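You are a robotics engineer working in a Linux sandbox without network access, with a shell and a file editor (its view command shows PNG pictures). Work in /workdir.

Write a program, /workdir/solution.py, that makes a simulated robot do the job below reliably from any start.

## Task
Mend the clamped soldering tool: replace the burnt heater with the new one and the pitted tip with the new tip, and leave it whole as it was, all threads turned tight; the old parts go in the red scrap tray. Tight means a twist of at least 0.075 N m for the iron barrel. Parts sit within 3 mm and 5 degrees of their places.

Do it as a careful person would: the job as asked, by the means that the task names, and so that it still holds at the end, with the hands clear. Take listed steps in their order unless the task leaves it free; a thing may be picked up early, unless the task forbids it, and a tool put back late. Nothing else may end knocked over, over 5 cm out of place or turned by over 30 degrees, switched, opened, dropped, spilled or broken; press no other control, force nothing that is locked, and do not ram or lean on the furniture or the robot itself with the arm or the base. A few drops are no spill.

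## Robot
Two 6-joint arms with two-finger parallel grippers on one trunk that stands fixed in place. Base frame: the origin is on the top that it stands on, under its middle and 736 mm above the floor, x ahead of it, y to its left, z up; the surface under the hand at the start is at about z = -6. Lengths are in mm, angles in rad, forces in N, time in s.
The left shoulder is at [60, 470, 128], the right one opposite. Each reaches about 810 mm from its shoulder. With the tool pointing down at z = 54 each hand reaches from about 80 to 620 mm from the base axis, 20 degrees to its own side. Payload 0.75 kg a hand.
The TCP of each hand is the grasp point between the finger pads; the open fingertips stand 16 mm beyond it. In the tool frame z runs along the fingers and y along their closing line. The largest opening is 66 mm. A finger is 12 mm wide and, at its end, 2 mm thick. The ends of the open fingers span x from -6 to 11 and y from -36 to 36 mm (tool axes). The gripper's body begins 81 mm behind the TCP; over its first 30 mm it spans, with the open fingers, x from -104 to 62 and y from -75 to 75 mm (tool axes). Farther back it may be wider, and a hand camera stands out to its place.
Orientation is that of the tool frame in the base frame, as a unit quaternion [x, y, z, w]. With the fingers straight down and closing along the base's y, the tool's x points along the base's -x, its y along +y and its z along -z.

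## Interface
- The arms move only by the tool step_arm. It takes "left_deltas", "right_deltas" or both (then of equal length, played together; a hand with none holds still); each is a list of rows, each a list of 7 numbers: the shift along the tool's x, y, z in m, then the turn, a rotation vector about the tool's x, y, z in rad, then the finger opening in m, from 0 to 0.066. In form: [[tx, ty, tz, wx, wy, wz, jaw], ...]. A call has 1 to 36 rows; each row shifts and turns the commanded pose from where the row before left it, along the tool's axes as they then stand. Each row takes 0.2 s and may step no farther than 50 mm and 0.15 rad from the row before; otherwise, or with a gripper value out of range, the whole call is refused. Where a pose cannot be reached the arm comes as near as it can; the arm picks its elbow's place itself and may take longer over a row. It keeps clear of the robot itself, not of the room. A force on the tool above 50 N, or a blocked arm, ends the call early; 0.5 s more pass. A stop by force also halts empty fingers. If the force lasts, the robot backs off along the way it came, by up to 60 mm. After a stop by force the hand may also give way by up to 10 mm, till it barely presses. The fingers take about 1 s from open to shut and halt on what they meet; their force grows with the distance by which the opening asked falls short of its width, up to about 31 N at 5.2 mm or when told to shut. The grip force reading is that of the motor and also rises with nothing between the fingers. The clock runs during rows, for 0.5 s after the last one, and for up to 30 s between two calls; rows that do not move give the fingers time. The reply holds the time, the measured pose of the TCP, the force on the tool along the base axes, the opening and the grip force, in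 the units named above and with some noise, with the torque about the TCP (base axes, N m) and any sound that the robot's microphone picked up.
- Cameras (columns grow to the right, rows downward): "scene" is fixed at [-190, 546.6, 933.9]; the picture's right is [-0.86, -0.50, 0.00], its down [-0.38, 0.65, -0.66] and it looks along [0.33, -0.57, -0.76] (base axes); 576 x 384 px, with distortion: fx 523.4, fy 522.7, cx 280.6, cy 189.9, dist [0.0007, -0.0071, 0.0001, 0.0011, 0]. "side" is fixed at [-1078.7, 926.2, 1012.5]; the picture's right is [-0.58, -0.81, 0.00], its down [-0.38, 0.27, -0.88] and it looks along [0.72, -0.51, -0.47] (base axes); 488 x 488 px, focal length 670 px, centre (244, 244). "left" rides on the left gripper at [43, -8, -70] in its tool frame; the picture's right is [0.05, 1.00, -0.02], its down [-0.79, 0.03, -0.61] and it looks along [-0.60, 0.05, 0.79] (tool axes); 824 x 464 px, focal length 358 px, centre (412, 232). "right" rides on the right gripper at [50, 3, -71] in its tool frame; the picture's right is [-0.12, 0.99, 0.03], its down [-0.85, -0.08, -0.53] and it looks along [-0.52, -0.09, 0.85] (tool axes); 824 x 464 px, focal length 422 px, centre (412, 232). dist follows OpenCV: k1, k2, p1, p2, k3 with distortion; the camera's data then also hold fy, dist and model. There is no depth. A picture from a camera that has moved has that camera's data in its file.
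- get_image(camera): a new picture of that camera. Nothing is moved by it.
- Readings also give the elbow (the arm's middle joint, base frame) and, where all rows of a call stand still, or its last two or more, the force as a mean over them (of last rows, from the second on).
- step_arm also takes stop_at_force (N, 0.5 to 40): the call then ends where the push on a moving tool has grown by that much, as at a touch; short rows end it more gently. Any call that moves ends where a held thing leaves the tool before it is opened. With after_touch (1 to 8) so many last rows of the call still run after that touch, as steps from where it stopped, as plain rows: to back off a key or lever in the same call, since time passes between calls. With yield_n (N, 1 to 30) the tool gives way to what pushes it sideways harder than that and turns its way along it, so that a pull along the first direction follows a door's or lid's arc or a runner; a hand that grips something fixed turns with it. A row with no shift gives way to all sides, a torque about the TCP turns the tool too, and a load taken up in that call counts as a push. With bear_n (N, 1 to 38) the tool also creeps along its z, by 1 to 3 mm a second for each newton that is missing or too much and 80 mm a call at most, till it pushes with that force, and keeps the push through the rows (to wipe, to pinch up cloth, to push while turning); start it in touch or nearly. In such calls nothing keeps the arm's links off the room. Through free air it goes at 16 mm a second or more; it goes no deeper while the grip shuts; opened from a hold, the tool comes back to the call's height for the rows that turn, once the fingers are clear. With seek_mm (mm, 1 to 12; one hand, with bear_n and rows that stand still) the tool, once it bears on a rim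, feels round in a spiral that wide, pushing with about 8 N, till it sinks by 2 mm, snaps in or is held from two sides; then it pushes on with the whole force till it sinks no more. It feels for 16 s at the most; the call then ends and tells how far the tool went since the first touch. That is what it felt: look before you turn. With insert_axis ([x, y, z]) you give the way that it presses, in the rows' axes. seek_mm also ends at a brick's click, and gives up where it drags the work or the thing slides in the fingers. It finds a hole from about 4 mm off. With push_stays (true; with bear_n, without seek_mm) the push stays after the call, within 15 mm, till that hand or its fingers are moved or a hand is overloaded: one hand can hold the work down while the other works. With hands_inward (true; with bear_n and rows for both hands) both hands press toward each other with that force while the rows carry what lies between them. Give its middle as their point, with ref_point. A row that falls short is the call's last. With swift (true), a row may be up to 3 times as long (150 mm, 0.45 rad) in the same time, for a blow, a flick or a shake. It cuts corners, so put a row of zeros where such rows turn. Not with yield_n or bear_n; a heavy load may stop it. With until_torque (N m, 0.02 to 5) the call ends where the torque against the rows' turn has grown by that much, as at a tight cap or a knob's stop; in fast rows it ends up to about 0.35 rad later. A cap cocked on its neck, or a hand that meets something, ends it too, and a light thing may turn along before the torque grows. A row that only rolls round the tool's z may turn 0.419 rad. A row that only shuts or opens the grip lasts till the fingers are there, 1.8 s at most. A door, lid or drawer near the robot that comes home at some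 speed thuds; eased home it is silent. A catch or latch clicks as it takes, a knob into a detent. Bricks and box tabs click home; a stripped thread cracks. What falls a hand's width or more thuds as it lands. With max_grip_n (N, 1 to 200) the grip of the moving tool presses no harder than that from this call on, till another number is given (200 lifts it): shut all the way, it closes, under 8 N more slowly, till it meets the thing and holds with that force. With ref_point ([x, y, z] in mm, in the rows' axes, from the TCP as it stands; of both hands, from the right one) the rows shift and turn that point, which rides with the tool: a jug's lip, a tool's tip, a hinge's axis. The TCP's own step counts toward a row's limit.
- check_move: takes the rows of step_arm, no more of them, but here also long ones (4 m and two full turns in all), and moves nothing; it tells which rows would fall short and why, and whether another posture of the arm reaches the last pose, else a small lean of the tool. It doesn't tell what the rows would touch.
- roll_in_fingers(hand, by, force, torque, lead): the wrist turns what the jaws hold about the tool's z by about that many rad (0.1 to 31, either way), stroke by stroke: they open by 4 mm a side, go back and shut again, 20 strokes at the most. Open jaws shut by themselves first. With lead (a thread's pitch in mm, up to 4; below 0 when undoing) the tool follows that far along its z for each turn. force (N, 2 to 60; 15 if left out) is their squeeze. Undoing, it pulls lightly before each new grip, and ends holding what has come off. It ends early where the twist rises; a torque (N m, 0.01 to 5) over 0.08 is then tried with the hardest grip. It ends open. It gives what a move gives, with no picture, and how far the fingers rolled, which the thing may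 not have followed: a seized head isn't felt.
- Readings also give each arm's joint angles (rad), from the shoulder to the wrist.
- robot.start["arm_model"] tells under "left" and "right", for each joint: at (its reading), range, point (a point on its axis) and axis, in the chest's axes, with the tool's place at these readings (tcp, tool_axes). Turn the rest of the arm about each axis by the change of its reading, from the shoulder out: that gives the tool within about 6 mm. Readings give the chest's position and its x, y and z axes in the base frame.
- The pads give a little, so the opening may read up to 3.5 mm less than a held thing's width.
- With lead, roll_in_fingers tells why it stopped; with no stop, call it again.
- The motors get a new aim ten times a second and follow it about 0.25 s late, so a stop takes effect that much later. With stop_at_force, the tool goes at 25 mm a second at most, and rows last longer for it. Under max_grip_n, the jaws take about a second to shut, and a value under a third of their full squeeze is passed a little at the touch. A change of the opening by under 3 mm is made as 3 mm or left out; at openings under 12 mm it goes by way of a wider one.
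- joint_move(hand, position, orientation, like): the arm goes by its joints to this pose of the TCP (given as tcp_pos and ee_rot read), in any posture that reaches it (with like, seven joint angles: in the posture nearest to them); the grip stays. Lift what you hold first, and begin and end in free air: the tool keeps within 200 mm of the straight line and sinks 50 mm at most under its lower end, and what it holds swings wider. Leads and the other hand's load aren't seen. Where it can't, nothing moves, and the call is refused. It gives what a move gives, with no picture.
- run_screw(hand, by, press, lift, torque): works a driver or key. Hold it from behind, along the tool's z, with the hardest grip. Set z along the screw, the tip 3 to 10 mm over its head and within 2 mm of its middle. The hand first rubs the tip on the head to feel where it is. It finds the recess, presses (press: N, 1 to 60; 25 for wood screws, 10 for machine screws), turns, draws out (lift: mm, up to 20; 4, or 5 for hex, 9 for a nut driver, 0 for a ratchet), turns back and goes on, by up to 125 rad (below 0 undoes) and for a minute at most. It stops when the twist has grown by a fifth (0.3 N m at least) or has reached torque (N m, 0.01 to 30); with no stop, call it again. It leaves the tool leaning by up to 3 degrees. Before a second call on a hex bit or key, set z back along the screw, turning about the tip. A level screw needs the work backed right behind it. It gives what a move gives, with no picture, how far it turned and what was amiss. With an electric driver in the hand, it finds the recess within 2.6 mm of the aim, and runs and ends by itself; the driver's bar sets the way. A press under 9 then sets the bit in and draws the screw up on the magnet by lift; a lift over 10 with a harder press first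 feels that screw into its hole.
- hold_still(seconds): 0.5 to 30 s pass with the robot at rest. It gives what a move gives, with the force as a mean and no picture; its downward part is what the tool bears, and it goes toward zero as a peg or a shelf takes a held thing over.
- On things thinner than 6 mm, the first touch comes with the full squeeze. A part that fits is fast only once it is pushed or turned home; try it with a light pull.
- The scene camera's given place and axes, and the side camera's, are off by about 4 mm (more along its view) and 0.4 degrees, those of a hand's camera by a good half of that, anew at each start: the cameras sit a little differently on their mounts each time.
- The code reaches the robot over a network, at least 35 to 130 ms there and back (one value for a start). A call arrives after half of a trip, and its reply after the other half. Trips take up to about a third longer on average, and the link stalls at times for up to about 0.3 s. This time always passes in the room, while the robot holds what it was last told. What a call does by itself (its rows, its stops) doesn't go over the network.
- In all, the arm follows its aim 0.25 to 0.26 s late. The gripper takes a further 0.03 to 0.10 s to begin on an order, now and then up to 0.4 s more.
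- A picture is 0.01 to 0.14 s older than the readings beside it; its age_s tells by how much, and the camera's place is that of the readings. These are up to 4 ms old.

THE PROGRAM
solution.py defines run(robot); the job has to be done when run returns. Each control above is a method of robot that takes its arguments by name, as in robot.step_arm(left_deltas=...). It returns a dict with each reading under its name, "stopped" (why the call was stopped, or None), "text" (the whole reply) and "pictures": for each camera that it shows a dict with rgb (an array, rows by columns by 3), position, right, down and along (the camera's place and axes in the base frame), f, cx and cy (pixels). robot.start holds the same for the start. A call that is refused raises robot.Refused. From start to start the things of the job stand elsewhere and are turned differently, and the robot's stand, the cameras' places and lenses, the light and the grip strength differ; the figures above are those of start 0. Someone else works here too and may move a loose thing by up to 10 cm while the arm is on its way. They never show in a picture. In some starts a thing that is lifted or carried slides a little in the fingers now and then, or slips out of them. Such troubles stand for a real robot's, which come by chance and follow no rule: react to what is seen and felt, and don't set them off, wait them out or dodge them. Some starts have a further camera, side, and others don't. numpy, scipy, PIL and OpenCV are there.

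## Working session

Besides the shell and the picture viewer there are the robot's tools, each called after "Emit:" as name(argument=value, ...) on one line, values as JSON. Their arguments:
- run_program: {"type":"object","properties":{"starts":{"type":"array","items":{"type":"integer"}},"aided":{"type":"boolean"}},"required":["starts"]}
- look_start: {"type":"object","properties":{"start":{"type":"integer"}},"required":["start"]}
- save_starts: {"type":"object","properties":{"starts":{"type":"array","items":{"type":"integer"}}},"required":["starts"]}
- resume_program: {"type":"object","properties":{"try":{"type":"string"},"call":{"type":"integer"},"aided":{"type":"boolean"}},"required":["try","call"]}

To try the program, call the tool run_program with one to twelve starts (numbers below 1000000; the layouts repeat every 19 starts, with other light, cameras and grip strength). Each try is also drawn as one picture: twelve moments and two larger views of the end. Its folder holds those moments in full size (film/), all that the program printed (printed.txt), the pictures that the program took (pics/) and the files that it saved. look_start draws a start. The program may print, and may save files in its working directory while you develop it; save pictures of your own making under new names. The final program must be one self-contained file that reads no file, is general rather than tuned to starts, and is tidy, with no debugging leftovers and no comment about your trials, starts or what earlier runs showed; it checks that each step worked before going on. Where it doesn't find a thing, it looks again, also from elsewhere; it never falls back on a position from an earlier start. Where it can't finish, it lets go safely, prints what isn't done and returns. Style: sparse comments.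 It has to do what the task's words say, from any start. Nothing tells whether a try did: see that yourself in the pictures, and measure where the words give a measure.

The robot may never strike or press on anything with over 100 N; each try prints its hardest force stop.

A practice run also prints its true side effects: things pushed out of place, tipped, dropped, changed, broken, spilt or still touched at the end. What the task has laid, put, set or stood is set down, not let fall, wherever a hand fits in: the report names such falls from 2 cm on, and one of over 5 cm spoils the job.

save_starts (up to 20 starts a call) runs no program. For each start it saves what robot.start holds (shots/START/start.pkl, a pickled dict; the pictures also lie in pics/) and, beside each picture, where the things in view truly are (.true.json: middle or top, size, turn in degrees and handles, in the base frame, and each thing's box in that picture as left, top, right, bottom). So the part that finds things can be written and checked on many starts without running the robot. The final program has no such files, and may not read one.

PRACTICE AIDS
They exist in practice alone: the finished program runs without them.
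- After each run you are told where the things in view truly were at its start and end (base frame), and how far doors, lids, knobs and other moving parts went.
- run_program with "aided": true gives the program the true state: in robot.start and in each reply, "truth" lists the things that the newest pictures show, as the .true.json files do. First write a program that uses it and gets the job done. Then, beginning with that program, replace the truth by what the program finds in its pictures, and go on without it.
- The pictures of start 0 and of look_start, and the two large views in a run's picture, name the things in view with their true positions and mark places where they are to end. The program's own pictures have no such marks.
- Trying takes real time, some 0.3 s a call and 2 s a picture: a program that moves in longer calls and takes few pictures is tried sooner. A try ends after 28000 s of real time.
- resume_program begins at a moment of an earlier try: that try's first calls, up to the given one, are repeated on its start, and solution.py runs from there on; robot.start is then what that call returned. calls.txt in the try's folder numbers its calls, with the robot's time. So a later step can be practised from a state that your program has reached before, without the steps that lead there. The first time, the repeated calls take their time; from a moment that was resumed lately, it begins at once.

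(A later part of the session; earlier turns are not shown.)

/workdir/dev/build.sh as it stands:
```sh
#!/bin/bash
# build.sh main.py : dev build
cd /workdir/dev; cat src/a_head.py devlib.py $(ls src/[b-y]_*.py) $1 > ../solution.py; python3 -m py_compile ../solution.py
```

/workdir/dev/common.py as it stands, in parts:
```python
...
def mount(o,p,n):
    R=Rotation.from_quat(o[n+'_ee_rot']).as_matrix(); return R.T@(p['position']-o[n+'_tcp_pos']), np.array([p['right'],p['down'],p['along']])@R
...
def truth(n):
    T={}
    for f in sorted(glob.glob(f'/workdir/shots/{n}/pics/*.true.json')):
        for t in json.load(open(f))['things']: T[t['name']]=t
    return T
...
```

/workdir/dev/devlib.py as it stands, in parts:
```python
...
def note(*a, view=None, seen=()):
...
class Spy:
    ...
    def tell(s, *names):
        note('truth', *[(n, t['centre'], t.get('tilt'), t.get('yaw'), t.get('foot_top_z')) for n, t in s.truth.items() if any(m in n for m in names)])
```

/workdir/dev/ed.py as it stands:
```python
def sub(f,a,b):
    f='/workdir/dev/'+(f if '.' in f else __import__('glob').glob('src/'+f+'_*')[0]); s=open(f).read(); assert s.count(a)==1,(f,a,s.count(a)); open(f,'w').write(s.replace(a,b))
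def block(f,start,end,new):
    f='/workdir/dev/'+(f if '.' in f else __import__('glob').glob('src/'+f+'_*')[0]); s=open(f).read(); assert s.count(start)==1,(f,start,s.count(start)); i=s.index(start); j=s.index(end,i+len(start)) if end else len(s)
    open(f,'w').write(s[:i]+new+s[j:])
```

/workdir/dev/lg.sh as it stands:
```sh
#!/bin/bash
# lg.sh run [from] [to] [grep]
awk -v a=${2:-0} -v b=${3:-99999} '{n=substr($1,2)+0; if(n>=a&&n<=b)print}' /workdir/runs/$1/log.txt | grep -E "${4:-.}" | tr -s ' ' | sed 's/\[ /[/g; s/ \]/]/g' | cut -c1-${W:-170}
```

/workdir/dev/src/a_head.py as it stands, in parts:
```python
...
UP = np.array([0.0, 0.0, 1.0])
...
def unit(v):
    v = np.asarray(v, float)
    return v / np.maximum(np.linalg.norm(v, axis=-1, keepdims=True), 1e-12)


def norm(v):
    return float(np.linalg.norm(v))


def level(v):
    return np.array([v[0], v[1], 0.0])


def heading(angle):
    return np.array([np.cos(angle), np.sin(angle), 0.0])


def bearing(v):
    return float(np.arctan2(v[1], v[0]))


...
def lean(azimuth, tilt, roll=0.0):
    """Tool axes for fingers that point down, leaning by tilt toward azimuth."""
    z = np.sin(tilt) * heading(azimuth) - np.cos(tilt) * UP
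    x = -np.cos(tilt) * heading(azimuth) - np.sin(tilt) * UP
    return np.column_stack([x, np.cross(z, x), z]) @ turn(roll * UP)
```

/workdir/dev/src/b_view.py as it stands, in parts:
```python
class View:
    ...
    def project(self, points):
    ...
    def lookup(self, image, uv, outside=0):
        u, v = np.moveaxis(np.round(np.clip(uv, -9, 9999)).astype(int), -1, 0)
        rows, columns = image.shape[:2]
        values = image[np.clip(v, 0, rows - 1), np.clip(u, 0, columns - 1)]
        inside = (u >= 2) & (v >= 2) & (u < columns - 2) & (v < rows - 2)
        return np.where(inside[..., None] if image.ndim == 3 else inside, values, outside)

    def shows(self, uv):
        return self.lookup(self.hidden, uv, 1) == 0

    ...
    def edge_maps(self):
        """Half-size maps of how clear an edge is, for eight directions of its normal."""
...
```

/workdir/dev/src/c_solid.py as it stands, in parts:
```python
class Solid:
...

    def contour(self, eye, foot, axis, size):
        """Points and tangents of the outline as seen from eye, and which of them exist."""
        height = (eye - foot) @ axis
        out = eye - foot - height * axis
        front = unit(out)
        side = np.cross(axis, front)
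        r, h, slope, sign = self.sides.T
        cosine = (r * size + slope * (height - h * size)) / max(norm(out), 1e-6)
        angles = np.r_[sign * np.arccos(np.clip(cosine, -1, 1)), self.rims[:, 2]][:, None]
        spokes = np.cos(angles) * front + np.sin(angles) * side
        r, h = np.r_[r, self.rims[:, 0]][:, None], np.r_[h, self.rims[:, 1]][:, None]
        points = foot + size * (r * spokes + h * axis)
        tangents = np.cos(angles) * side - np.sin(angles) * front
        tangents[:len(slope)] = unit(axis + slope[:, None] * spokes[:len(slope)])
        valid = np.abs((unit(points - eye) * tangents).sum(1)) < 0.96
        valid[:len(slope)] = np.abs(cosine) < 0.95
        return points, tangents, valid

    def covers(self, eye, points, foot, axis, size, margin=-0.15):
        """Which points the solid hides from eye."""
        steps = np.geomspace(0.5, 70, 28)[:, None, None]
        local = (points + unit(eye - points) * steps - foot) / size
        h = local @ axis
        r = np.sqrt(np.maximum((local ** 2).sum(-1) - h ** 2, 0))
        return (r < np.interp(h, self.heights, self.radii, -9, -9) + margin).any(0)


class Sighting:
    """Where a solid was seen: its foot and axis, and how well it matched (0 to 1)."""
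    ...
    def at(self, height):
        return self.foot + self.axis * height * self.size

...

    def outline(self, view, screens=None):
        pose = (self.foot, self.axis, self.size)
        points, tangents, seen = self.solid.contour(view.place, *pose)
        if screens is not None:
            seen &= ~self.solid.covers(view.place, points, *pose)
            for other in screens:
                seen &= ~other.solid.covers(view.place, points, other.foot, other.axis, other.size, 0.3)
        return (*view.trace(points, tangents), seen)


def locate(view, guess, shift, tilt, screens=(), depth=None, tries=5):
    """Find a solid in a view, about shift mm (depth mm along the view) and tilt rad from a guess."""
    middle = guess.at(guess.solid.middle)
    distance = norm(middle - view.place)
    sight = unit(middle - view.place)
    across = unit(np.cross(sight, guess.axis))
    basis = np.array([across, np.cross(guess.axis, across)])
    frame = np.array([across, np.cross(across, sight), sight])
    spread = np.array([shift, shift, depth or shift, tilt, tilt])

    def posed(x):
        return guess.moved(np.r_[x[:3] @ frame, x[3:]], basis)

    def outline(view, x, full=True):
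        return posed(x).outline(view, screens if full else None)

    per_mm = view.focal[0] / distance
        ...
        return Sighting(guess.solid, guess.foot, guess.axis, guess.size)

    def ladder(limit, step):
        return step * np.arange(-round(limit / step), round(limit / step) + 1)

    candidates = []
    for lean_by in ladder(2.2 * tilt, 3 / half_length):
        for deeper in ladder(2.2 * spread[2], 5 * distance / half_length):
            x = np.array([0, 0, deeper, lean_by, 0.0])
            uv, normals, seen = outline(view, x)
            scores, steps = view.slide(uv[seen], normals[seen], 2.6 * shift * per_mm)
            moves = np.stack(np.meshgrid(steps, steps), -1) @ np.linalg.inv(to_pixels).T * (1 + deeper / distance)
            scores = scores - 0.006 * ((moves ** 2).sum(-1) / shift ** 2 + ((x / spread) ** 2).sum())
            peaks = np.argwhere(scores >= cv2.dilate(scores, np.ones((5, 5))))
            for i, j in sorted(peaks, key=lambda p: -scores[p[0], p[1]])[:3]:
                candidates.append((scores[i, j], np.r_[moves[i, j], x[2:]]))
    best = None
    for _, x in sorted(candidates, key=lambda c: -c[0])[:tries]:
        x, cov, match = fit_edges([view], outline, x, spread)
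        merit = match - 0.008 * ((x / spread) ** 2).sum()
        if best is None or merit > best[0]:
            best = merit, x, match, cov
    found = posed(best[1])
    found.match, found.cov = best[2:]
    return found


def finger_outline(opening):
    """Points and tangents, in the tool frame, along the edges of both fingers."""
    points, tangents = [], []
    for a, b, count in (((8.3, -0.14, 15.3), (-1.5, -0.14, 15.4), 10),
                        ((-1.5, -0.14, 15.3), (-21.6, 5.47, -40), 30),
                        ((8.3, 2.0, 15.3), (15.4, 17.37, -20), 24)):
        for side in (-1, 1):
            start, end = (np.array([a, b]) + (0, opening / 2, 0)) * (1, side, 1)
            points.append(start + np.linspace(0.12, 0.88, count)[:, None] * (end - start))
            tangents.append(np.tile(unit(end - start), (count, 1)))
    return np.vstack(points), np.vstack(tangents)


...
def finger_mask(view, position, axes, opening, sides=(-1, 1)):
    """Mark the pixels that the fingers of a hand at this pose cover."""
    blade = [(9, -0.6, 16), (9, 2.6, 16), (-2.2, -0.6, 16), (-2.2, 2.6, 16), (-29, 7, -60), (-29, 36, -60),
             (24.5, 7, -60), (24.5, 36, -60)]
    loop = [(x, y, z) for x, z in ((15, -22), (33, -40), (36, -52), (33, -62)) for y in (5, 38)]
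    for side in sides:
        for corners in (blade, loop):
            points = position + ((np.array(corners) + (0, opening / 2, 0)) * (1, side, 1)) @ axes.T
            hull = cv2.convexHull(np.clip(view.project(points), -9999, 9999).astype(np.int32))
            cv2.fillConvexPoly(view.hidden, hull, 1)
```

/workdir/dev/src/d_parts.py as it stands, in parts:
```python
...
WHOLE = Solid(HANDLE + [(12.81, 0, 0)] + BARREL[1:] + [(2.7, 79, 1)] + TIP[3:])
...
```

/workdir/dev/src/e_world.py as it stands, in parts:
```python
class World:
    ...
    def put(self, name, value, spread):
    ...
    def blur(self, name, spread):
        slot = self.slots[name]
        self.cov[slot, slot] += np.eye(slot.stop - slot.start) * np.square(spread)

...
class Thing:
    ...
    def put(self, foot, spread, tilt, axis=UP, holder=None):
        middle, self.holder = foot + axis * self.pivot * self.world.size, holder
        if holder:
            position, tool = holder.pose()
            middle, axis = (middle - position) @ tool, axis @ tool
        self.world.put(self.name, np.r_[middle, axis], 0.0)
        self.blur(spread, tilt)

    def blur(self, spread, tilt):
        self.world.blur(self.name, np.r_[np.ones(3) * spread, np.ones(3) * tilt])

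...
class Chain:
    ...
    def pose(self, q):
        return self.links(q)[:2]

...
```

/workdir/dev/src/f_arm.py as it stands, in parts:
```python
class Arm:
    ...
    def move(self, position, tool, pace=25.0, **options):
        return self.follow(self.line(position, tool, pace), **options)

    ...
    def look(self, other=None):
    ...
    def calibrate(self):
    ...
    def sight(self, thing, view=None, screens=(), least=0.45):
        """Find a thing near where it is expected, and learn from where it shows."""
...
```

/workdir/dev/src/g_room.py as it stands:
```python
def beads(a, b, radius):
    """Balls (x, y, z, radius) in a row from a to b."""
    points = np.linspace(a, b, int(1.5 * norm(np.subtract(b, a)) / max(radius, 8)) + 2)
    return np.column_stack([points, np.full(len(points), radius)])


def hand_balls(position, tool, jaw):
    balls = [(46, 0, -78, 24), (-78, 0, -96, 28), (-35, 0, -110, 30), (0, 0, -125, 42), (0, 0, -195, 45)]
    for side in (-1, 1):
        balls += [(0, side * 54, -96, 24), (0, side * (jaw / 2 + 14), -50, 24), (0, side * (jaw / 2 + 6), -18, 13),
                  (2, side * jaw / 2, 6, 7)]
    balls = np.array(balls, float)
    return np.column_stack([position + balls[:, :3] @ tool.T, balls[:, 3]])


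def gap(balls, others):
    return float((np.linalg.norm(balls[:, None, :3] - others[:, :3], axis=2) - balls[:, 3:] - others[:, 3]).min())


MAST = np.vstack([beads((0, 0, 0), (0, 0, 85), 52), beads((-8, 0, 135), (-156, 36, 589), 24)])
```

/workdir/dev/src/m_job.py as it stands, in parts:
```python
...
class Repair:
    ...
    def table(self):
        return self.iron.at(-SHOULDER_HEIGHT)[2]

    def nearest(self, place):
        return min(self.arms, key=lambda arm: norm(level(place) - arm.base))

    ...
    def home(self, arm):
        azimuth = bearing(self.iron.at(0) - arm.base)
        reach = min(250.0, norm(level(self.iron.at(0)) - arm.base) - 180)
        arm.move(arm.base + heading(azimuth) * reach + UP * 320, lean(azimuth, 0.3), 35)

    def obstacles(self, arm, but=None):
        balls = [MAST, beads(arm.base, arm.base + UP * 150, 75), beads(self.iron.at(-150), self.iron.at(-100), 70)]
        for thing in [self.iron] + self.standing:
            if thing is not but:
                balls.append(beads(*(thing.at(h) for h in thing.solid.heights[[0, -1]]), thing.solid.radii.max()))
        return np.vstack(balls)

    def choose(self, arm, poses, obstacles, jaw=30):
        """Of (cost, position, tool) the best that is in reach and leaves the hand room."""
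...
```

View /workdir/dev/m0.png

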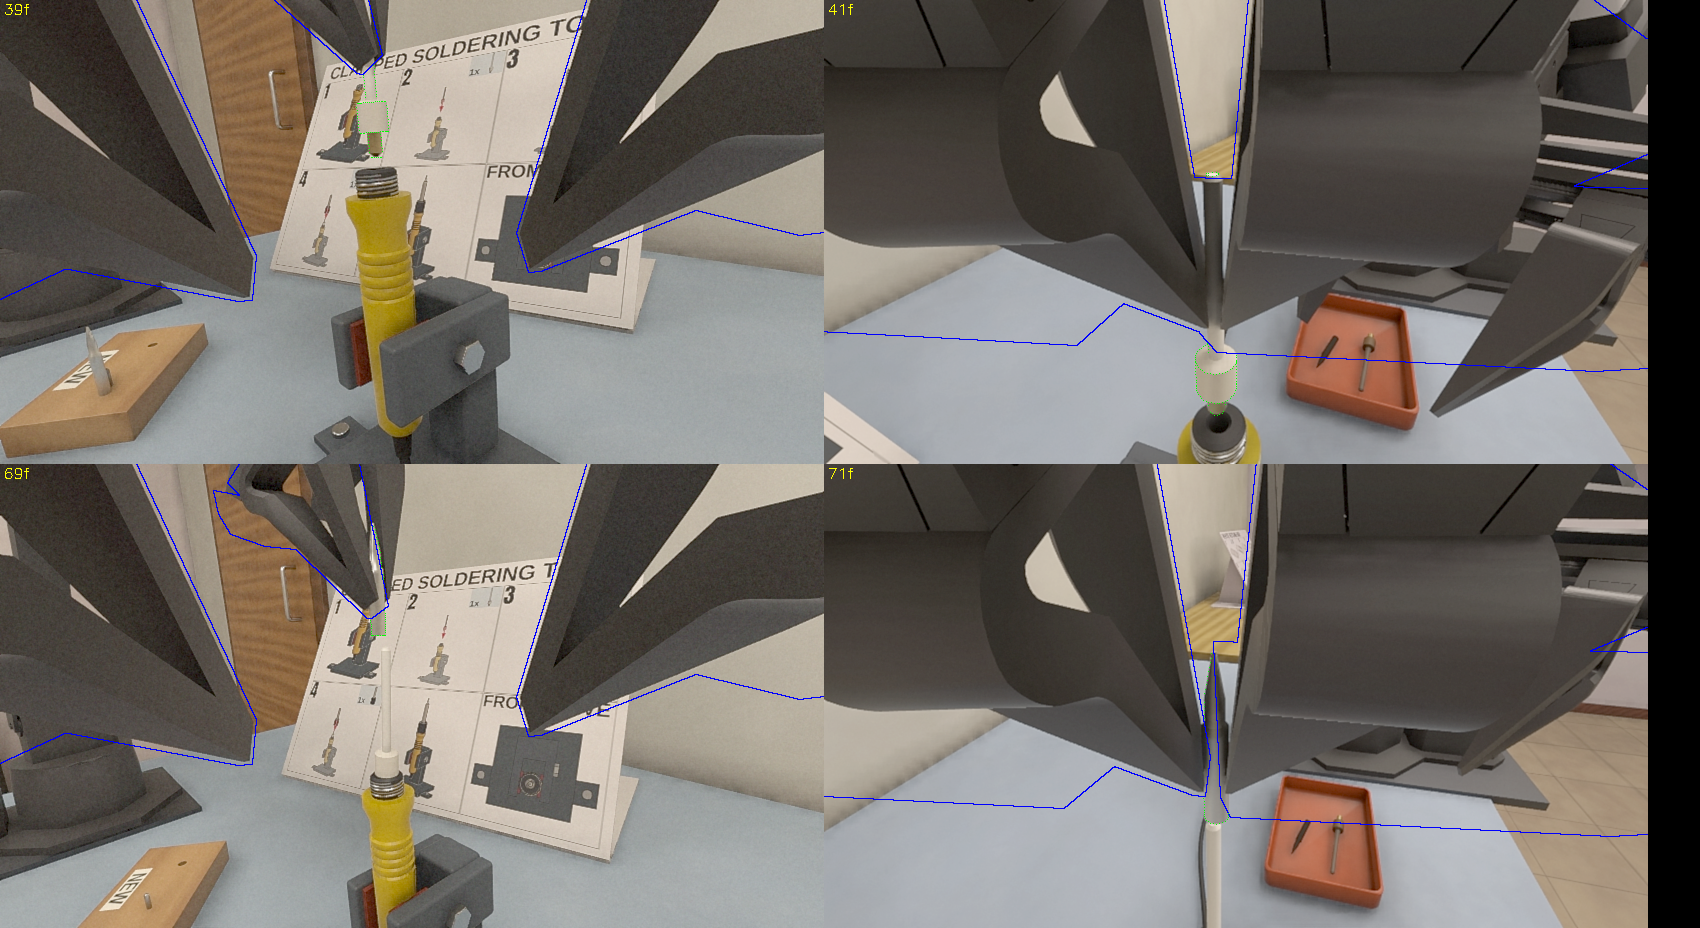

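```bash
cd /workdir/dev; python3 - <<'E'
from ed import *
block('c','    blade = [','    for side in sides','''    blade = [(9, -0.2, 16), (9, 2.6, 16), (-2.2, -0.2, 16), (-2.2, 2.6, 16), (-29, 7.3, -60), (-29, 36, -60),
             (24.5, 7.3, -60), (24.5, 36, -60)]
    loop = [(x, y, z) for x, z in ((17, -30), (23.5, -40), (27, -47), (27, -55), (22, -62)) for y in (6.5, 38)]
''')
# a swell parameter keeps a blurred edge from passing for a change of distance
sub('c','def contour(self, eye, foot, axis, size):','def contour(self, eye, foot, axis, size, swell=0.0):')
sub('c','points = foot + size * (r * spokes + h * axis)','points = foot + size * ((r + swell) * spokes + h * axis)')
sub('c','def outline(self, view, screens=None):','def outline(self, view, screens=None, swell=0.0):')
sub('c','self.solid.contour(view.place, *pose)','self.solid.contour(view.place, *pose, swell)')
sub('c','seen &= ~self.solid.covers(view.place, points, *pose)','seen &= ~self.solid.covers(view.place, points, *pose, swell - 0.15)')
sub('c','size, margin=-0.15):','size, margin):')
sub('c','spread = np.array([shift, shift, depth or shift, tilt, tilt])','spread = np.array([shift, shift, depth or shift, tilt, tilt, 0.05 + 0.0003 * distance])')
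sub('c','np.r_[x[:3] @ frame, x[3:]]','np.r_[x[:3] @ frame, x[3:5]]')
sub('c','screens if full else None)','screens if full else None, x[5])')
sub('c','[0, 0, deeper, lean_by, 0.0]','[0, 0, deeper, lean_by, 0.0, 0.0]')
sub('c','best = merit, x, match, cov','best = merit, x, match, cov[:5, :5]')
sub('c','def finger_outline(','''def search(view, solid, feet, axes, size, shift, tilt, depth, screens=(), tries=4):
    """Find a solid whose foot is near one of many places, and whose axis is near one of several."""
    maps = np.array(view.edge_maps())
    r, h, _, sign = solid.sides[::2 * (len(solid.sides) // 90) + 1].T
    scores = np.zeros((len(axes), len(feet)))
    for score, axis in zip(scores, axes):
        side = unit(np.cross(axis, view.place - feet))[:, None]
        uv = view.project(feet[:, None] + size * (h[:, None] * axis + (r * sign)[:, None] * side))
        along = view.project(feet + axis * h[-1]) - view.project(feet + axis * h[0])
        bins = np.round(np.arctan2(along[:, 1], along[:, 0]) * 8 / np.pi + 4).astype(int) % 8
        for k in set(bins):
            score[bins == k] = view.lookup(maps[k], uv[bins == k] / 2, 0.1).mean(1)
    best = Sighting(solid, np.zeros(3), UP, size)
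    for _ in range(tries if len(feet) else 0):
        i, j = np.unravel_index(scores.argmax(), scores.shape)
        seen = locate(view, Sighting(solid, feet[j], axes[i], size), shift, tilt, screens, depth, 2)
        uv, _, facing = seen.outline(view, screens)
        seen.match *= min(1.0, 1.25 * view.shows(uv[facing]).sum() / (facing.sum() + 1))
        best = max(best, seen, key=lambda sighting: sighting.match)
        scores[:, np.linalg.norm(feet - feet[j], axis=1) < 3 * shift] = 0
    return best


def finger_outline(''')
E
cat >> src/g_room.py <<'E'
def grid(place, reach, step):
    ticks = np.arange(-reach, reach + 1e-6, step)
    return place + np.stack([*np.meshgrid(ticks, ticks, indexing="ij"), np.zeros((len(ticks),) * 2)], -1)


def warmth(rgb):
    """Hue in degrees from red, and whether the colour is a strong one from red to yellow."""
    hue, strength, light = np.moveaxis(cv2.cvtColor(rgb.astype(np.float32), cv2.COLOR_RGB2HSV), -1, 0)
    hue = (hue + 180) % 360 - 180
    return hue, (hue > -25) & (hue < 85) & (strength > 0.4) & (light > 30)


class Patch:
    """A strongly coloured oblong on the table."""

    def __init__(self, points, hue, step):
        corners = cv2.boxPoints(cv2.minAreaRect(points[:, :2].astype(np.float32)))
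        short, long = sorted((corners[1] - corners[0], corners[2] - corners[1]), key=norm)
        self.middle, self.hue = np.r_[corners.mean(0), points[0, 2]], hue
        self.along, self.length, self.width = unit(level(long)), norm(long), norm(short)
        self.area = len(points) * step ** 2

    def oddness(self, length, width):
        return float(np.abs(np.log([(self.length + 1) / length, (self.width + 1) / width,
                                    self.area / length / width / 0.9])).sum())


class Chart:
    """A level of the room seen from above, put together from views."""

    def __init__(self, views, place, reach, step):
        self.points, self.step = grid(place, reach, step), step
        self.rgb, best = np.zeros(self.points.shape, np.float32), np.full(self.points.shape[:2], 5.0)
        for view in views:
            uv = view.project(self.points)
            free = np.pad(1 - view.hidden[1:-1, 1:-1], 1)
            margin = view.lookup(cv2.distanceTransform(free, cv2.DIST_L2, 3), uv)
            better = margin > best
            self.rgb[better] = view.lookup(cv2.blur(view.smooth, (3, 3)), uv[better])
            best = np.maximum(best, margin)
        self.seen = best > 5

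    def patches(self):
        hue, warm = warmth(self.rgb)
        warm = cv2.morphologyEx(warm.astype(np.uint8), cv2.MORPH_OPEN, np.ones((3, 3)))
        count, labels, stats, _ = cv2.connectedComponentsWithStats(warm)
        return [Patch(self.points[labels == i], float(np.median(hue[labels == i])), self.step)
                for i in range(1, count) if 1500 < stats[i, 4] * self.step ** 2 < 35000]

    def room(self, within):
        """How far each point is from anything but bare table."""
        shade = np.log(self.rgb + 8)
        odd = shade - np.median(shade[self.seen & within], 0)
        rough = cv2.morphologyEx(shade.mean(2), cv2.MORPH_GRADIENT, np.ones((3, 3)))
        bare = self.seen & (np.ptp(odd, axis=2) < 0.16) & (np.abs(odd.mean(2)) < 0.45) & (rough < 0.14)
        return cv2.distanceTransform(bare.astype(np.uint8), cv2.DIST_L2, 5) * self.step


E
cat > x4.py <<'E'
def run(robot):
    robot = Spy(robot); J = Repair(robot); W = J.world; robot.arms = {a.name: a for a in J.arms}
    for a in J.arms: a.move(level(a.pose()[0]) + UP * max(a.pose()[0][2], 350), a.pose()[1])
    J.iron.put(np.array([120, 0, 135.]), 100, 0.002)
    for a in J.arms: J.home(a)
    for a in J.arms:
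        note('mount', a.calibrate(), a.mount[0] - a.told_mount[0])
    found = []
    for a in J.arms:
        view = a.look(); t = _time.time()
        feet = grid(a.base + UP * 137, 630, 3).reshape(-1, 3)
        feet = feet[view.lookup(warmth(view.smooth)[1], view.project(feet - UP * 20), False)]
        seen = search(view, WHOLE, feet, [unit(UP + by * view.axes[0]) for by in (-0.07, 0, 0.07)], 0.95, 5, 0.03, 15)
        note('iron', seen.match, seen.foot, len(feet), _time.time() - t, view=view, seen=[seen]); found.append(seen)
    robot.tell('barrel')
    J.iron.put(max(found, key=lambda s: s.match).foot, 20, 0.002)
    for a in J.arms: a.sight(J.iron)
    for a in J.arms:
        az = bearing(J.iron.at(0) - a.base)
        for by in (-0.3, 0.3):
            a.move(J.iron.at(115) - heading(az + by) * 75, lean(az + by, 0.4)); a.sight(J.iron)
        J.home(a); a.sight(J.iron)
        for by in (-0.6, 0, 0.6, 1.2):
            b = az + by * np.sign(a.base[1])
            a.move(a.base + heading(b) * 230 + UP * 330, lean(b, -0.15), 35)
            note('sweep', a.name, J.table, a.pose()[0] - a.base - heading(b) * 230, view=a.look())
        J.home(a)
    note('est', J.iron.at(0), W.size)
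    for name in ('block', 'tray'):
        c = [t for n, t in robot.truth.items() if name in n]
        if not c: continue
        c = level(c[0]['centre']) + UP * (J.table + 35); a = J.nearest(c); az = bearing(c - a.base)
        for pref in ((-0.4, 0.4) if name == 'block' else (0,)):
            poses = [(10 * abs(by - pref) - 20 * t, c - lean(az + by, t) @ (-101, 0, 66), lean(az + by, t)) for by in np.arange(-6, 7) * 0.2 for t in (0.0, -0.15, -0.3)]
            a.move(*J.choose(a, poses, J.obstacles(a), 66)); note('gaze', name, J.table, c, view=a.look())
        J.home(a)
    _pk.dump(robot.truth, open('truth.pkl', 'wb'))
E
./build.sh x4.py
```

```text
(no output)
```

Emit:
run_program(starts=[20,21,22,24,26,29,31,32,34,37], aided=true)

```text
start 20: the program crashed; ended at 18 s after 13 calls; force stops 0; side effects: none; picture: runs/011_start20/film.png
truly, at the start (base frame, mm): new tip middle [131.0, 229.0, 40.0], turned -114.0 degrees; new heater middle [98.0, 268.0, 43.0], turned -56.0 degrees; iron barrel middle [124.0, -12.0, 185.0], turned -88.0 degrees; red scrap tray top [84.0, -233.0, -1.0], turned -88.0 degrees; soldering iron leaflet middle [378.0, 88.0, 122.0], turned -75.0 degrees; unplugged cord middle [270.0, -179.0, 0.0]; spares block middle [107.0, 238.0, 12.0], turned -56.0 degrees; red scrap tray middle [84.0, -233.0, 6.0], turned -88.0 degrees; loose mains plug middle [404.0, -384.0, 3.0], turned -86.0 degrees
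truly, at the end (base frame, mm): new tip middle [131.0, 229.0, 40.0], turned -114.0 degrees; new heater middle [98.0, 268.0, 43.0], turned -56.0 degrees; iron barrel middle [124.0, -12.0, 185.0], turned -88.0 degrees; pitted tip middle [124.0, -12.0, 216.0], turned -88.0 degrees; red scrap tray top [84.0, -233.0, -1.0], turned -88.0 degrees; spares block middle [107.0, 238.0, 12.0], turned -56.0 degrees; red scrap tray middle [84.0, -233.0, 6.0], turned -88.0 degrees; unplugged cord middle [270.0, -179.0, 0.0]; soldering iron leaflet middle [378.0, 88.0, 122.0], turned -75.0 degrees
Traceback (most recent call last):
  File "solution.py", line 1125, in run
    seen = search(view, WHOLE, feet, [unit(UP + by * view.axes[0]) for by in (-0.07, 0, 0.07)], 0.95, 5, 0.03, 15)
  File "solution.py", line 358, in search
    seen = locate(view, Sighting(solid, feet[j], axes[i], size), shift, tilt, screens, depth, 2)
  File "solution.py", line 315, in locate
    if abs(np.linalg.det(to_pixels)) < 1e-3 or not view.shows(outline(view, np.zeros(5))[0]).any():
                                                              ~~~~~~~^^^^^^^^^^^^^^^^^^^
  File "solution.py", line 310, in outline
    return posed(x).outline(view, screens if full else None, x[5])
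                                                             ~^^^
IndexError: index 5 is out of bounds for axis 0 with size 5

start 21: the program crashed; ended at 18 s after 13 calls; force stops 0; side effects: none; picture: runs/011_start21/film.png
truly, at the start (base frame, mm): new tip middle [-5.0, 243.0, 45.0], turned 52.0 degrees; new heater middle [-3.0, 288.0, 47.0], turned -114.0 degrees; iron barrel middle [58.0, 51.0, 189.0], turned -91.0 degrees; red scrap tray top [7.0, -169.0, 3.0], turned -91.0 degrees; soldering iron leaflet middle [338.0, 260.0, 123.0], turned -68.0 degrees; loose mains plug middle [254.0, -383.0, 7.0], turned -85.0 degrees
truly, at the end (base frame, mm): new tip middle [-5.0, 243.0, 45.0], turned 52.0 degrees; new heater middle [-3.0, 288.0, 47.0], turned -114.0 degrees; iron barrel middle [58.0, 51.0, 189.0], turned -91.0 degrees; pitted tip middle [58.0, 51.0, 220.0], turned -91.0 degrees; red scrap tray top [7.0, -169.0, 3.0], turned -91.0 degrees; unplugged cord middle [153.0, -155.0, 4.0]; spares block middle [-23.0, 264.0, 16.0], turned -114.0 degrees; red scrap tray middle [7.0, -169.0, 9.0], turned -91.0 degrees; soldering iron leaflet middle [338.0, 260.0, 123.0], turned -68.0 degrees; loose mains plug middle [254.0, -383.0, 7.0], turned -85.0 degrees
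Traceback (most recent call last):
  File "solution.py", line 1125, in run
    seen = search(view, WHOLE, feet, [unit(UP + by * view.axes[0]) for by in (-0.07, 0, 0.07)], 0.95, 5, 0.03, 15)
  File "solution.py", line 358, in search
    seen = locate(view, Sighting(solid, feet[j], axes[i], size), shift, tilt, screens, depth, 2)
  File "solution.py", line 315, in locate
    if abs(np.linalg.det(to_pixels)) < 1e-3 or not view.shows(outline(view, np.zeros(5))[0]).any():
                                                              ~~~~~~~^^^^^^^^^^^^^^^^^^^
  File "solution.py", line 310, in outline
    return posed(x).outline(view, screens if full else None, x[5])
                                                             ~^^^
IndexError: index 5 is out of bounds for axis 0 with size 5

start 22: the program crashed; ended at 16 s after 13 calls; force stops 0; side effects: none; picture: runs/011_start22/film.png
truly, at the start (base frame, mm): new tip middle [56.0, 148.0, 38.0], turned 4.0 degrees; new heater middle [80.0, 191.0, 41.0], turned -116.0 degrees; iron barrel middle [155.0, 111.0, 176.0], turned -85.0 degrees; red scrap tray top [124.0, -112.0, -1.0], turned -85.0 degrees; soldering iron leaflet middle [375.0, 273.0, 134.0], turned -98.0 degrees; loose mains plug middle [427.0, -268.0, 3.0], turned -62.0 degrees
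truly, at the end (base frame, mm): new tip middle [56.0, 148.0, 38.0], turned 4.0 degrees; new heater middle [80.0, 191.0, 41.0], turned -116.0 degrees; iron barrel middle [155.0, 111.0, 176.0], turned -85.0 degrees; pitted tip middle [155.0, 111.0, 205.0], turned -85.0 degrees; red scrap tray top [124.0, -112.0, -1.0], turned -85.0 degrees; spares block middle [60.0, 169.0, 11.0], turned -116.0 degrees; red scrap tray middle [124.0, -112.0, 5.0], turned -85.0 degrees; soldering iron leaflet middle [375.0, 273.0, 134.0], turned -98.0 degrees; unplugged cord middle [269.0, -83.0, 0.0]
Traceback (most recent call last):
  File "solution.py", line 1125, in run
    seen = search(view, WHOLE, feet, [unit(UP + by * view.axes[0]) for by in (-0.07, 0, 0.07)], 0.95, 5, 0.03, 15)
  File "solution.py", line 358, in search
    seen = locate(view, Sighting(solid, feet[j], axes[i], size), shift, tilt, screens, depth, 2)
  File "solution.py", line 315, in locate
    if abs(np.linalg.det(to_pixels)) < 1e-3 or not view.shows(outline(view, np.zeros(5))[0]).any():
                                                              ~~~~~~~^^^^^^^^^^^^^^^^^^^
  File "solution.py", line 310, in outline
    return posed(x).outline(view, screens if full else None, x[5])
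                                                             ~^^^
IndexError: index 5 is out of bounds for axis 0 with size 5

start 24: the program crashed; ended at 19 s after 13 calls; force stops 0; side effects: none; picture: runs/011_start24/film.png
truly, at the start (base frame, mm): new tip middle [87.0, 174.0, 33.0], turned -120.0 degrees; new heater middle [93.0, 215.0, 36.0], turned -80.0 degrees; iron barrel middle [163.0, 8.0, 165.0], turned -84.0 degrees; red scrap tray top [136.0, -216.0, -4.0], turned -84.0 degrees; soldering iron leaflet middle [381.0, 142.0, 128.0], turned -81.0 degrees; unplugged cord middle [271.0, -185.0, -3.0]; spares block middle [90.0, 187.0, 8.0], turned -80.0 degrees; red scrap tray middle [136.0, -216.0, 3.0], turned -84.0 degrees; loose mains plug middle [432.0, -358.0, 0.0], turned -53.0 degrees
truly, at the end (base frame, mm): new tip middle [87.0, 174.0, 33.0], turned -120.0 degrees; new heater middle [93.0, 215.0, 36.0], turned -80.0 degrees; iron barrel middle [163.0, 8.0, 165.0], turned -84.0 degrees; pitted tip middle [163.0, 8.0, 193.0], turned -84.0 degrees; red scrap tray top [136.0, -216.0, -4.0], turned -84.0 degrees; spares block middle [90.0, 187.0, 8.0], turned -80.0 degrees; red scrap tray middle [136.0, -216.0, 3.0], turned -84.0 degrees; unplugged cord middle [271.0, -185.0, -3.0]; soldering iron leaflet middle [381.0, 142.0, 128.0], turned -81.0 degrees
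Traceback (most recent call last):
  File "solution.py", line 1125, in run
    seen = search(view, WHOLE, feet, [unit(UP + by * view.axes[0]) for by in (-0.07, 0, 0.07)], 0.95, 5, 0.03, 15)
  File "solution.py", line 358, in search
    seen = locate(view, Sighting(solid, feet[j], axes[i], size), shift, tilt, screens, depth, 2)
  File "solution.py", line 315, in locate
    if abs(np.linalg.det(to_pixels)) < 1e-3 or not view.shows(outline(view, np.zeros(5))[0]).any():
                                                              ~~~~~~~^^^^^^^^^^^^^^^^^^^
  File "solution.py", line 310, in outline
    return posed(x).outline(view, screens if full else None, x[5])
                                                             ~^^^
IndexError: index 5 is out of bounds for axis 0 with size 5

start 26: the program crashed; ended at 17 s after 13 calls; force stops 0; side effects: none; picture: runs/011_start26/film.png
truly, at the start (base frame, mm): new heater middle [207.0, 94.0, 39.0], turned -71.0 degrees; iron barrel middle [122.0, -16.0, 164.0], turned -89.0 degrees; red scrap tray top [76.0, -237.0, 1.0], turned -89.0 degrees; unplugged cord middle [194.0, -221.0, 2.0]; loose mains plug middle [324.0, -411.0, 5.0], turned -56.0 degrees; red scrap tray middle [76.0, -237.0, 8.0], turned -89.0 degrees; soldering iron leaflet middle [384.0, 79.0, 138.0], turned -89.0 degrees
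truly, at the end (base frame, mm): new tip middle [225.0, 71.0, 37.0], turned -168.0 degrees; new heater middle [207.0, 94.0, 39.0], turned -71.0 degrees; iron barrel middle [122.0, -16.0, 164.0], turned -89.0 degrees; pitted tip middle [122.0, -16.0, 191.0], turned -89.0 degrees; red scrap tray top [76.0, -237.0, 1.0], turned -89.0 degrees; red scrap tray middle [76.0, -237.0, 8.0], turned -89.0 degrees; unplugged cord middle [194.0, -221.0, 2.0]; spares block middle [209.0, 67.0, 12.0], turned -71.0 degrees; soldering iron leaflet middle [384.0, 79.0, 138.0], turned -89.0 degrees; loose mains plug middle [324.0, -411.0, 5.0], turned -56.0 degrees
Traceback (most recent call last):
  File "solution.py", line 1125, in run
    seen = search(view, WHOLE, feet, [unit(UP + by * view.axes[0]) for by in (-0.07, 0, 0.07)], 0.95, 5, 0.03, 15)
  File "solution.py", line 358, in search
    seen = locate(view, Sighting(solid, feet[j], axes[i], size), shift, tilt, screens, depth, 2)
  File "solution.py", line 315, in locate
    if abs(np.linalg.det(to_pixels)) < 1e-3 or not view.shows(outline(view, np.zeros(5))[0]).any():
                                                              ~~~~~~~^^^^^^^^^^^^^^^^^^^
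  File "solution.py", line 310, in outline
    return posed(x).outline(view, screens if full else None, x[5])
                                                             ~^^^
IndexError: index 5 is out of bounds for axis 0 with size 5

start 29: the program crashed; ended at 17 s after 13 calls; force stops 0; side effects: none; picture: runs/011_start29/film.png
truly, at the start (base frame, mm): new tip middle [259.0, 216.0, 32.0], turned -128.0 degrees; new heater middle [289.0, 246.0, 35.0], turned -124.0 degrees; iron barrel middle [158.0, 10.0, 163.0], turned -94.0 degrees; red scrap tray top [91.0, -205.0, -5.0], turned -94.0 degrees; loose mains plug middle [334.0, -432.0, -1.0], turned -97.0 degrees; spares block middle [267.0, 228.0, 7.0], turned -124.0 degrees; soldering iron leaflet middle [482.0, -19.0, 121.0], turned -95.0 degrees; unplugged cord middle [262.0, -190.0, -4.0]
truly, at the end (base frame, mm): new tip middle [259.0, 216.0, 32.0], turned -128.0 degrees; new heater middle [289.0, 246.0, 35.0], turned -124.0 degrees; iron barrel middle [158.0, 10.0, 163.0], turned -94.0 degrees; pitted tip middle [158.0, 10.0, 191.0], turned -94.0 degrees; red scrap tray top [91.0, -205.0, -5.0], turned -94.0 degrees; red scrap tray middle [91.0, -205.0, 2.0], turned -94.0 degrees; unplugged cord middle [262.0, -190.0, -4.0]; spares block middle [267.0, 228.0, 7.0], turned -124.0 degrees; loose mains plug middle [334.0, -432.0, -1.0], turned -97.0 degrees
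Traceback (most recent call last):
  File "solution.py", line 1125, in run
    seen = search(view, WHOLE, feet, [unit(UP + by * view.axes[0]) for by in (-0.07, 0, 0.07)], 0.95, 5, 0.03, 15)
  File "solution.py", line 358, in search
    seen = locate(view, Sighting(solid, feet[j], axes[i], size), shift, tilt, screens, depth, 2)
  File "solution.py", line 315, in locate
    if abs(np.linalg.det(to_pixels)) < 1e-3 or not view.shows(outline(view, np.zeros(5))[0]).any():
                                                              ~~~~~~~^^^^^^^^^^^^^^^^^^^
  File "solution.py", line 310, in outline
    return posed(x).outline(view, screens if full else None, x[5])
                                                             ~^^^
IndexError: index 5 is out of bounds for axis 0 with size 5

start 31: the program crashed; ended at 18 s after 13 calls; force stops 0; side effects: none; picture: runs/011_start31/film.png
truly, at the start (base frame, mm): new tip middle [259.0, -150.0, 36.0], turned -91.0 degrees; new heater middle [270.0, -207.0, 39.0], turned 87.0 degrees; iron barrel middle [120.0, -63.0, 165.0], turned 89.0 degrees; red scrap tray top [175.0, 156.0, -1.0], turned 89.0 degrees; spares block middle [278.0, -180.0, 11.0], turned 87.0 degrees; red scrap tray middle [175.0, 156.0, 6.0], turned 89.0 degrees; unplugged cord middle [57.0, 146.0, 1.0]
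truly, at the end (base frame, mm): new tip middle [259.0, -150.0, 36.0], turned -91.0 degrees; new heater middle [270.0, -207.0, 39.0], turned 87.0 degrees; iron barrel middle [120.0, -63.0, 165.0], turned 89.0 degrees; pitted tip middle [120.0, -63.0, 193.0], turned 89.0 degrees; red scrap tray top [175.0, 156.0, -1.0], turned 89.0 degrees; unplugged cord middle [57.0, 146.0, 1.0]; red scrap tray middle [175.0, 156.0, 6.0], turned 89.0 degrees; spares block middle [278.0, -180.0, 11.0], turned 87.0 degrees; loose mains plug middle [-71.0, 339.0, 4.0], turned 131.0 degrees; soldering iron leaflet middle [-198.0, -134.0, 121.0], turned 80.0 degrees
Traceback (most recent call last):
  File "solution.py", line 1125, in run
    seen = search(view, WHOLE, feet, [unit(UP + by * view.axes[0]) for by in (-0.07, 0, 0.07)], 0.95, 5, 0.03, 15)
  File "solution.py", line 358, in search
    seen = locate(view, Sighting(solid, feet[j], axes[i], size), shift, tilt, screens, depth, 2)
  File "solution.py", line 315, in locate
    if abs(np.linalg.det(to_pixels)) < 1e-3 or not view.shows(outline(view, np.zeros(5))[0]).any():
                                                              ~~~~~~~^^^^^^^^^^^^^^^^^^^
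  File "solution.py", line 310, in outline
    return posed(x).outline(view, screens if full else None, x[5])
                                                             ~^^^
IndexError: index 5 is out of bounds for axis 0 with size 5

start 32: the program crashed; ended at 17 s after 13 calls; force stops 0; side effects: none; picture: runs/011_start32/film.png
truly, at the start (base frame, mm): new tip middle [167.0, 96.0, 38.0], turned -166.0 degrees; new heater middle [171.0, 160.0, 41.0], turned -107.0 degrees; iron barrel middle [93.0, -21.0, 180.0], turned -88.0 degrees; red scrap tray top [52.0, -243.0, -3.0], turned -88.0 degrees; loose mains plug middle [305.0, -450.0, 1.0], turned -54.0 degrees; unplugged cord middle [176.0, -232.0, -2.0]; soldering iron leaflet middle [378.0, 182.0, 136.0], turned -100.0 degrees; red scrap tray middle [52.0, -243.0, 4.0], turned -88.0 degrees
truly, at the end (base frame, mm): new tip middle [167.0, 96.0, 38.0], turned -166.0 degrees; new heater middle [171.0, 160.0, 41.0], turned -107.0 degrees; iron barrel middle [93.0, -21.0, 180.0], turned -88.0 degrees; pitted tip middle [93.0, -21.0, 211.0], turned -88.0 degrees; red scrap tray top [52.0, -243.0, -3.0], turned -88.0 degrees; red scrap tray middle [52.0, -243.0, 4.0], turned -88.0 degrees; unplugged cord middle [176.0, -232.0, -2.0]; spares block middle [154.0, 134.0, 10.0], turned -107.0 degrees; soldering iron leaflet middle [378.0, 182.0, 136.0], turned -100.0 degrees; loose mains plug middle [305.0, -450.0, 1.0], turned -54.0 degrees
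Traceback (most recent call last):
  File "solution.py", line 1125, in run
    seen = search(view, WHOLE, feet, [unit(UP + by * view.axes[0]) for by in (-0.07, 0, 0.07)], 0.95, 5, 0.03, 15)
  File "solution.py", line 358, in search
    seen = locate(view, Sighting(solid, feet[j], axes[i], size), shift, tilt, screens, depth, 2)
  File "solution.py", line 315, in locate
    if abs(np.linalg.det(to_pixels)) < 1e-3 or not view.shows(outline(view, np.zeros(5))[0]).any():
                                                              ~~~~~~~^^^^^^^^^^^^^^^^^^^
  File "solution.py", line 310, in outline
    return posed(x).outline(view, screens if full else None, x[5])
                                                             ~^^^
IndexError: index 5 is out of bounds for axis 0 with size 5

start 34: the program crashed; ended at 17 s after 13 calls; force stops 0; side effects: none; picture: runs/011_start34/film.png
truly, at the start (base frame, mm): new tip middle [136.0, 103.0, 39.0], turned -79.0 degrees; new heater middle [114.0, 157.0, 41.0], turned -80.0 degrees; iron barrel middle [134.0, -7.0, 165.0], turned -85.0 degrees; red scrap tray top [103.0, -231.0, 3.0], turned -85.0 degrees; unplugged cord middle [233.0, -207.0, 4.0]; soldering iron leaflet middle [332.0, 199.0, 142.0], turned -87.0 degrees; red scrap tray middle [103.0, -231.0, 10.0], turned -85.0 degrees; loose mains plug middle [382.0, -396.0, 7.0], turned -61.0 degrees
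truly, at the end (base frame, mm): new tip middle [136.0, 103.0, 39.0], turned -79.0 degrees; new heater middle [114.0, 157.0, 41.0], turned -80.0 degrees; iron barrel middle [134.0, -7.0, 165.0], turned -85.0 degrees; pitted tip middle [134.0, -7.0, 192.0], turned -85.0 degrees; red scrap tray top [103.0, -231.0, 3.0], turned -85.0 degrees; red scrap tray middle [103.0, -231.0, 10.0], turned -85.0 degrees; spares block middle [111.0, 130.0, 14.0], turned -80.0 degrees; soldering iron leaflet middle [332.0, 199.0, 142.0], turned -87.0 degrees; unplugged cord middle [233.0, -207.0, 4.0]
Traceback (most recent call last):
  File "solution.py", line 1125, in run
    seen = search(view, WHOLE, feet, [unit(UP + by * view.axes[0]) for by in (-0.07, 0, 0.07)], 0.95, 5, 0.03, 15)
  File "solution.py", line 358, in search
    seen = locate(view, Sighting(solid, feet[j], axes[i], size), shift, tilt, screens, depth, 2)
  File "solution.py", line 315, in locate
    if abs(np.linalg.det(to_pixels)) < 1e-3 or not view.shows(outline(view, np.zeros(5))[0]).any():
                                                              ~~~~~~~^^^^^^^^^^^^^^^^^^^
  File "solution.py", line 310, in outline
    return posed(x).outline(view, screens if full else None, x[5])
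                                                             ~^^^
IndexError: index 5 is out of bounds for axis 0 with size 5

start 37: the program crashed; ended at 17 s after 13 calls; force stops 0; side effects: none; picture: runs/011_start37/film.png
truly, at the start (base frame, mm): new tip middle [62.0, 212.0, 35.0], turned -161.0 degrees; new heater middle [50.0, 265.0, 37.0], turned -77.0 degrees; iron barrel middle [93.0, 27.0, 167.0], turned -96.0 degrees; red scrap tray top [19.0, -186.0, -3.0], turned -96.0 degrees; loose mains plug middle [260.0, -424.0, 1.0], turned -100.0 degrees; soldering iron leaflet middle [375.0, 32.0, 128.0], turned -106.0 degrees; spares block middle [48.0, 237.0, 9.0], turned -77.0 degrees
truly, at the end (base frame, mm): new tip middle [62.0, 212.0, 35.0], turned -161.0 degrees; new heater middle [50.0, 265.0, 37.0], turned -77.0 degrees; iron barrel middle [93.0, 27.0, 167.0], turned -96.0 degrees; pitted tip middle [93.0, 27.0, 195.0], turned -96.0 degrees; red scrap tray top [19.0, -186.0, -3.0], turned -96.0 degrees; spares block middle [48.0, 237.0, 9.0], turned -77.0 degrees; red scrap tray middle [19.0, -186.0, 5.0], turned -96.0 degrees; unplugged cord middle [183.0, -184.0, -2.0]; loose mains plug middle [260.0, -424.0, 1.0], turned -100.0 degrees; soldering iron leaflet middle [375.0, 32.0, 128.0], turned -106.0 degrees
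Traceback (most recent call last):
  File "solution.py", line 1125, in run
    seen = search(view, WHOLE, feet, [unit(UP + by * view.axes[0]) for by in (-0.07, 0, 0.07)], 0.95, 5, 0.03, 15)
  File "solution.py", line 358, in search
    seen = locate(view, Sighting(solid, feet[j], axes[i], size), shift, tilt, screens, depth, 2)
  File "solution.py", line 315, in locate
    if abs(np.linalg.det(to_pixels)) < 1e-3 or not view.shows(outline(view, np.zeros(5))[0]).any():
                                                              ~~~~~~~^^^^^^^^^^^^^^^^^^^
  File "solution.py", line 310, in outline
    return posed(x).outline(view, screens if full else None, x[5])
                                                             ~^^^
IndexError: index 5 is out of bounds for axis 0 with size 5
```

```bash
cd /workdir/dev; rm -rf ../runs/011_*; sed -i 's/outline(view, np.zeros(5))/outline(view, np.zeros(6))/' src/c_solid.py; cat > devtail.py <<'E'

_run = run
def run(robot):
    try: _run(robot)
    except Exception as e:
        import traceback; note('CRASH', traceback.format_exc()); print('CRASH', repr(e))
E
sed -i 's/ \$1 > / $1 devtail.py > /' build.sh; ./build.sh x4.py
```

```text
(no output)
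```

Emit:
run_program(starts=[21], aided=true)

```text
start 21: the program ran to its end; ended at 75 s after 54 calls; force stops 0; side effects: none; picture: runs/012_start21/film.png
truly, at the start (base frame, mm): new tip middle [-5.0, 243.0, 45.0], turned 52.0 degrees; new heater middle [-3.0, 288.0, 47.0], turned -114.0 degrees; iron barrel middle [58.0, 51.0, 189.0], turned -91.0 degrees; red scrap tray top [7.0, -169.0, 3.0], turned -91.0 degrees; soldering iron leaflet middle [338.0, 260.0, 123.0], turned -68.0 degrees; loose mains plug middle [254.0, -383.0, 7.0], turned -85.0 degrees
truly, at the end (base frame, mm): new tip middle [-5.0, 243.0, 45.0], turned 52.0 degrees; new heater middle [-3.0, 288.0, 47.0], turned -114.0 degrees; iron barrel middle [58.0, 51.0, 189.0], turned -91.0 degrees; pitted tip middle [58.0, 51.0, 220.0], turned -91.0 degrees; red scrap tray top [7.0, -169.0, 3.0], turned -91.0 degrees; red scrap tray middle [7.0, -169.0, 9.0], turned -91.0 degrees; spares block middle [-23.0, 264.0, 16.0], turned -114.0 degrees; unplugged cord middle [153.0, -155.0, 4.0]; soldering iron leaflet middle [338.0, 260.0, 123.0], turned -68.0 degrees; loose mains plug middle [254.0, -383.0, 7.0], turned -85.0 degrees
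```

```bash
cd /workdir/dev; W=130 ./lg.sh 012_start21 | grep -v sweep
```

```text
#8 13s mount 0.895 [-4.18 -0.45 4.54] 
#12 16s mount 0.861 [-0.28 0.33 3.93] 
#13 16s iron 0.691 [74.26 55.63 151.38] 709 0.423 [v1]
#14 16s iron 0.781 [54.35 35.55 160.69] 652 0.336 [v2]
#14 16s truth ('iron barrel', [58.0, 51.0, 189.0], 0, -91.0, [149.0, 228.0]) 
#15 16s sight left iron 0.69 [17.94 19.99 -9.22] [-4.72 -0.7] [29.74 26.79 30.33] 0.95 [v3]
#16 16s sight right iron 0.78 [6.73 -8.13 4.67] [1.71 -0.07] [26.32 24.54 25.41] 0.962 [v4]
#18 21s sight left iron 0.75 [-1.07 0.84 -1.87] [-0.22 0.15] [4.92 3.59 5.49] 0.975 [v5]
#20 23s sight left iron 0.81 [-4.05 0.8 -0.61] [0.19 -0.17] [3.94 2.51 2.76] 0.98 [v6]
#22 25s sight left iron 0.73 [2.02 -0.22 0.37] [-0.2 -0.59] [3.43 2.97 3.45] 0.993 [v7]
#33 42s sight right iron 0.85 [5.27 1.74 -1.14] [0.14 0.81] [6.59 4.74 6.01] 0.996 [v12]
#35 44s sight right iron 0.78 [1.27 0.39 0.8] [-0.16 0.01] [3.25 2.38 2.4] 0.993 [v13]
#37 47s sight right iron 0.8 [-2.11 0.92 -1.53] [0.09 0.61] [4.06 3.97 3.87] 0.996 [v14]
#46 61s est [52.12 47.41 148.57] 0.997 
#46 61s choose left 3.0 3.0 [40.5 327.78 114.4] [0.11 0.11 -0.99] 
#48 64s gaze block -0.952 [-23. 264. 34.05] [v19]
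#48 64s choose left 3.0 3.0 [-24.51 353.99 114.4] [-0. 0.15 -0.99] 
#50 67s gaze block -0.952 [-23. 264. 34.05] [v20]
#51 69s choose right 0.0 0.055 [24.51 -268.47 100.05] [0. 0. -1.] 
#53 72s gaze tray -0.952 [7. -169. 34.05] [v21]
```

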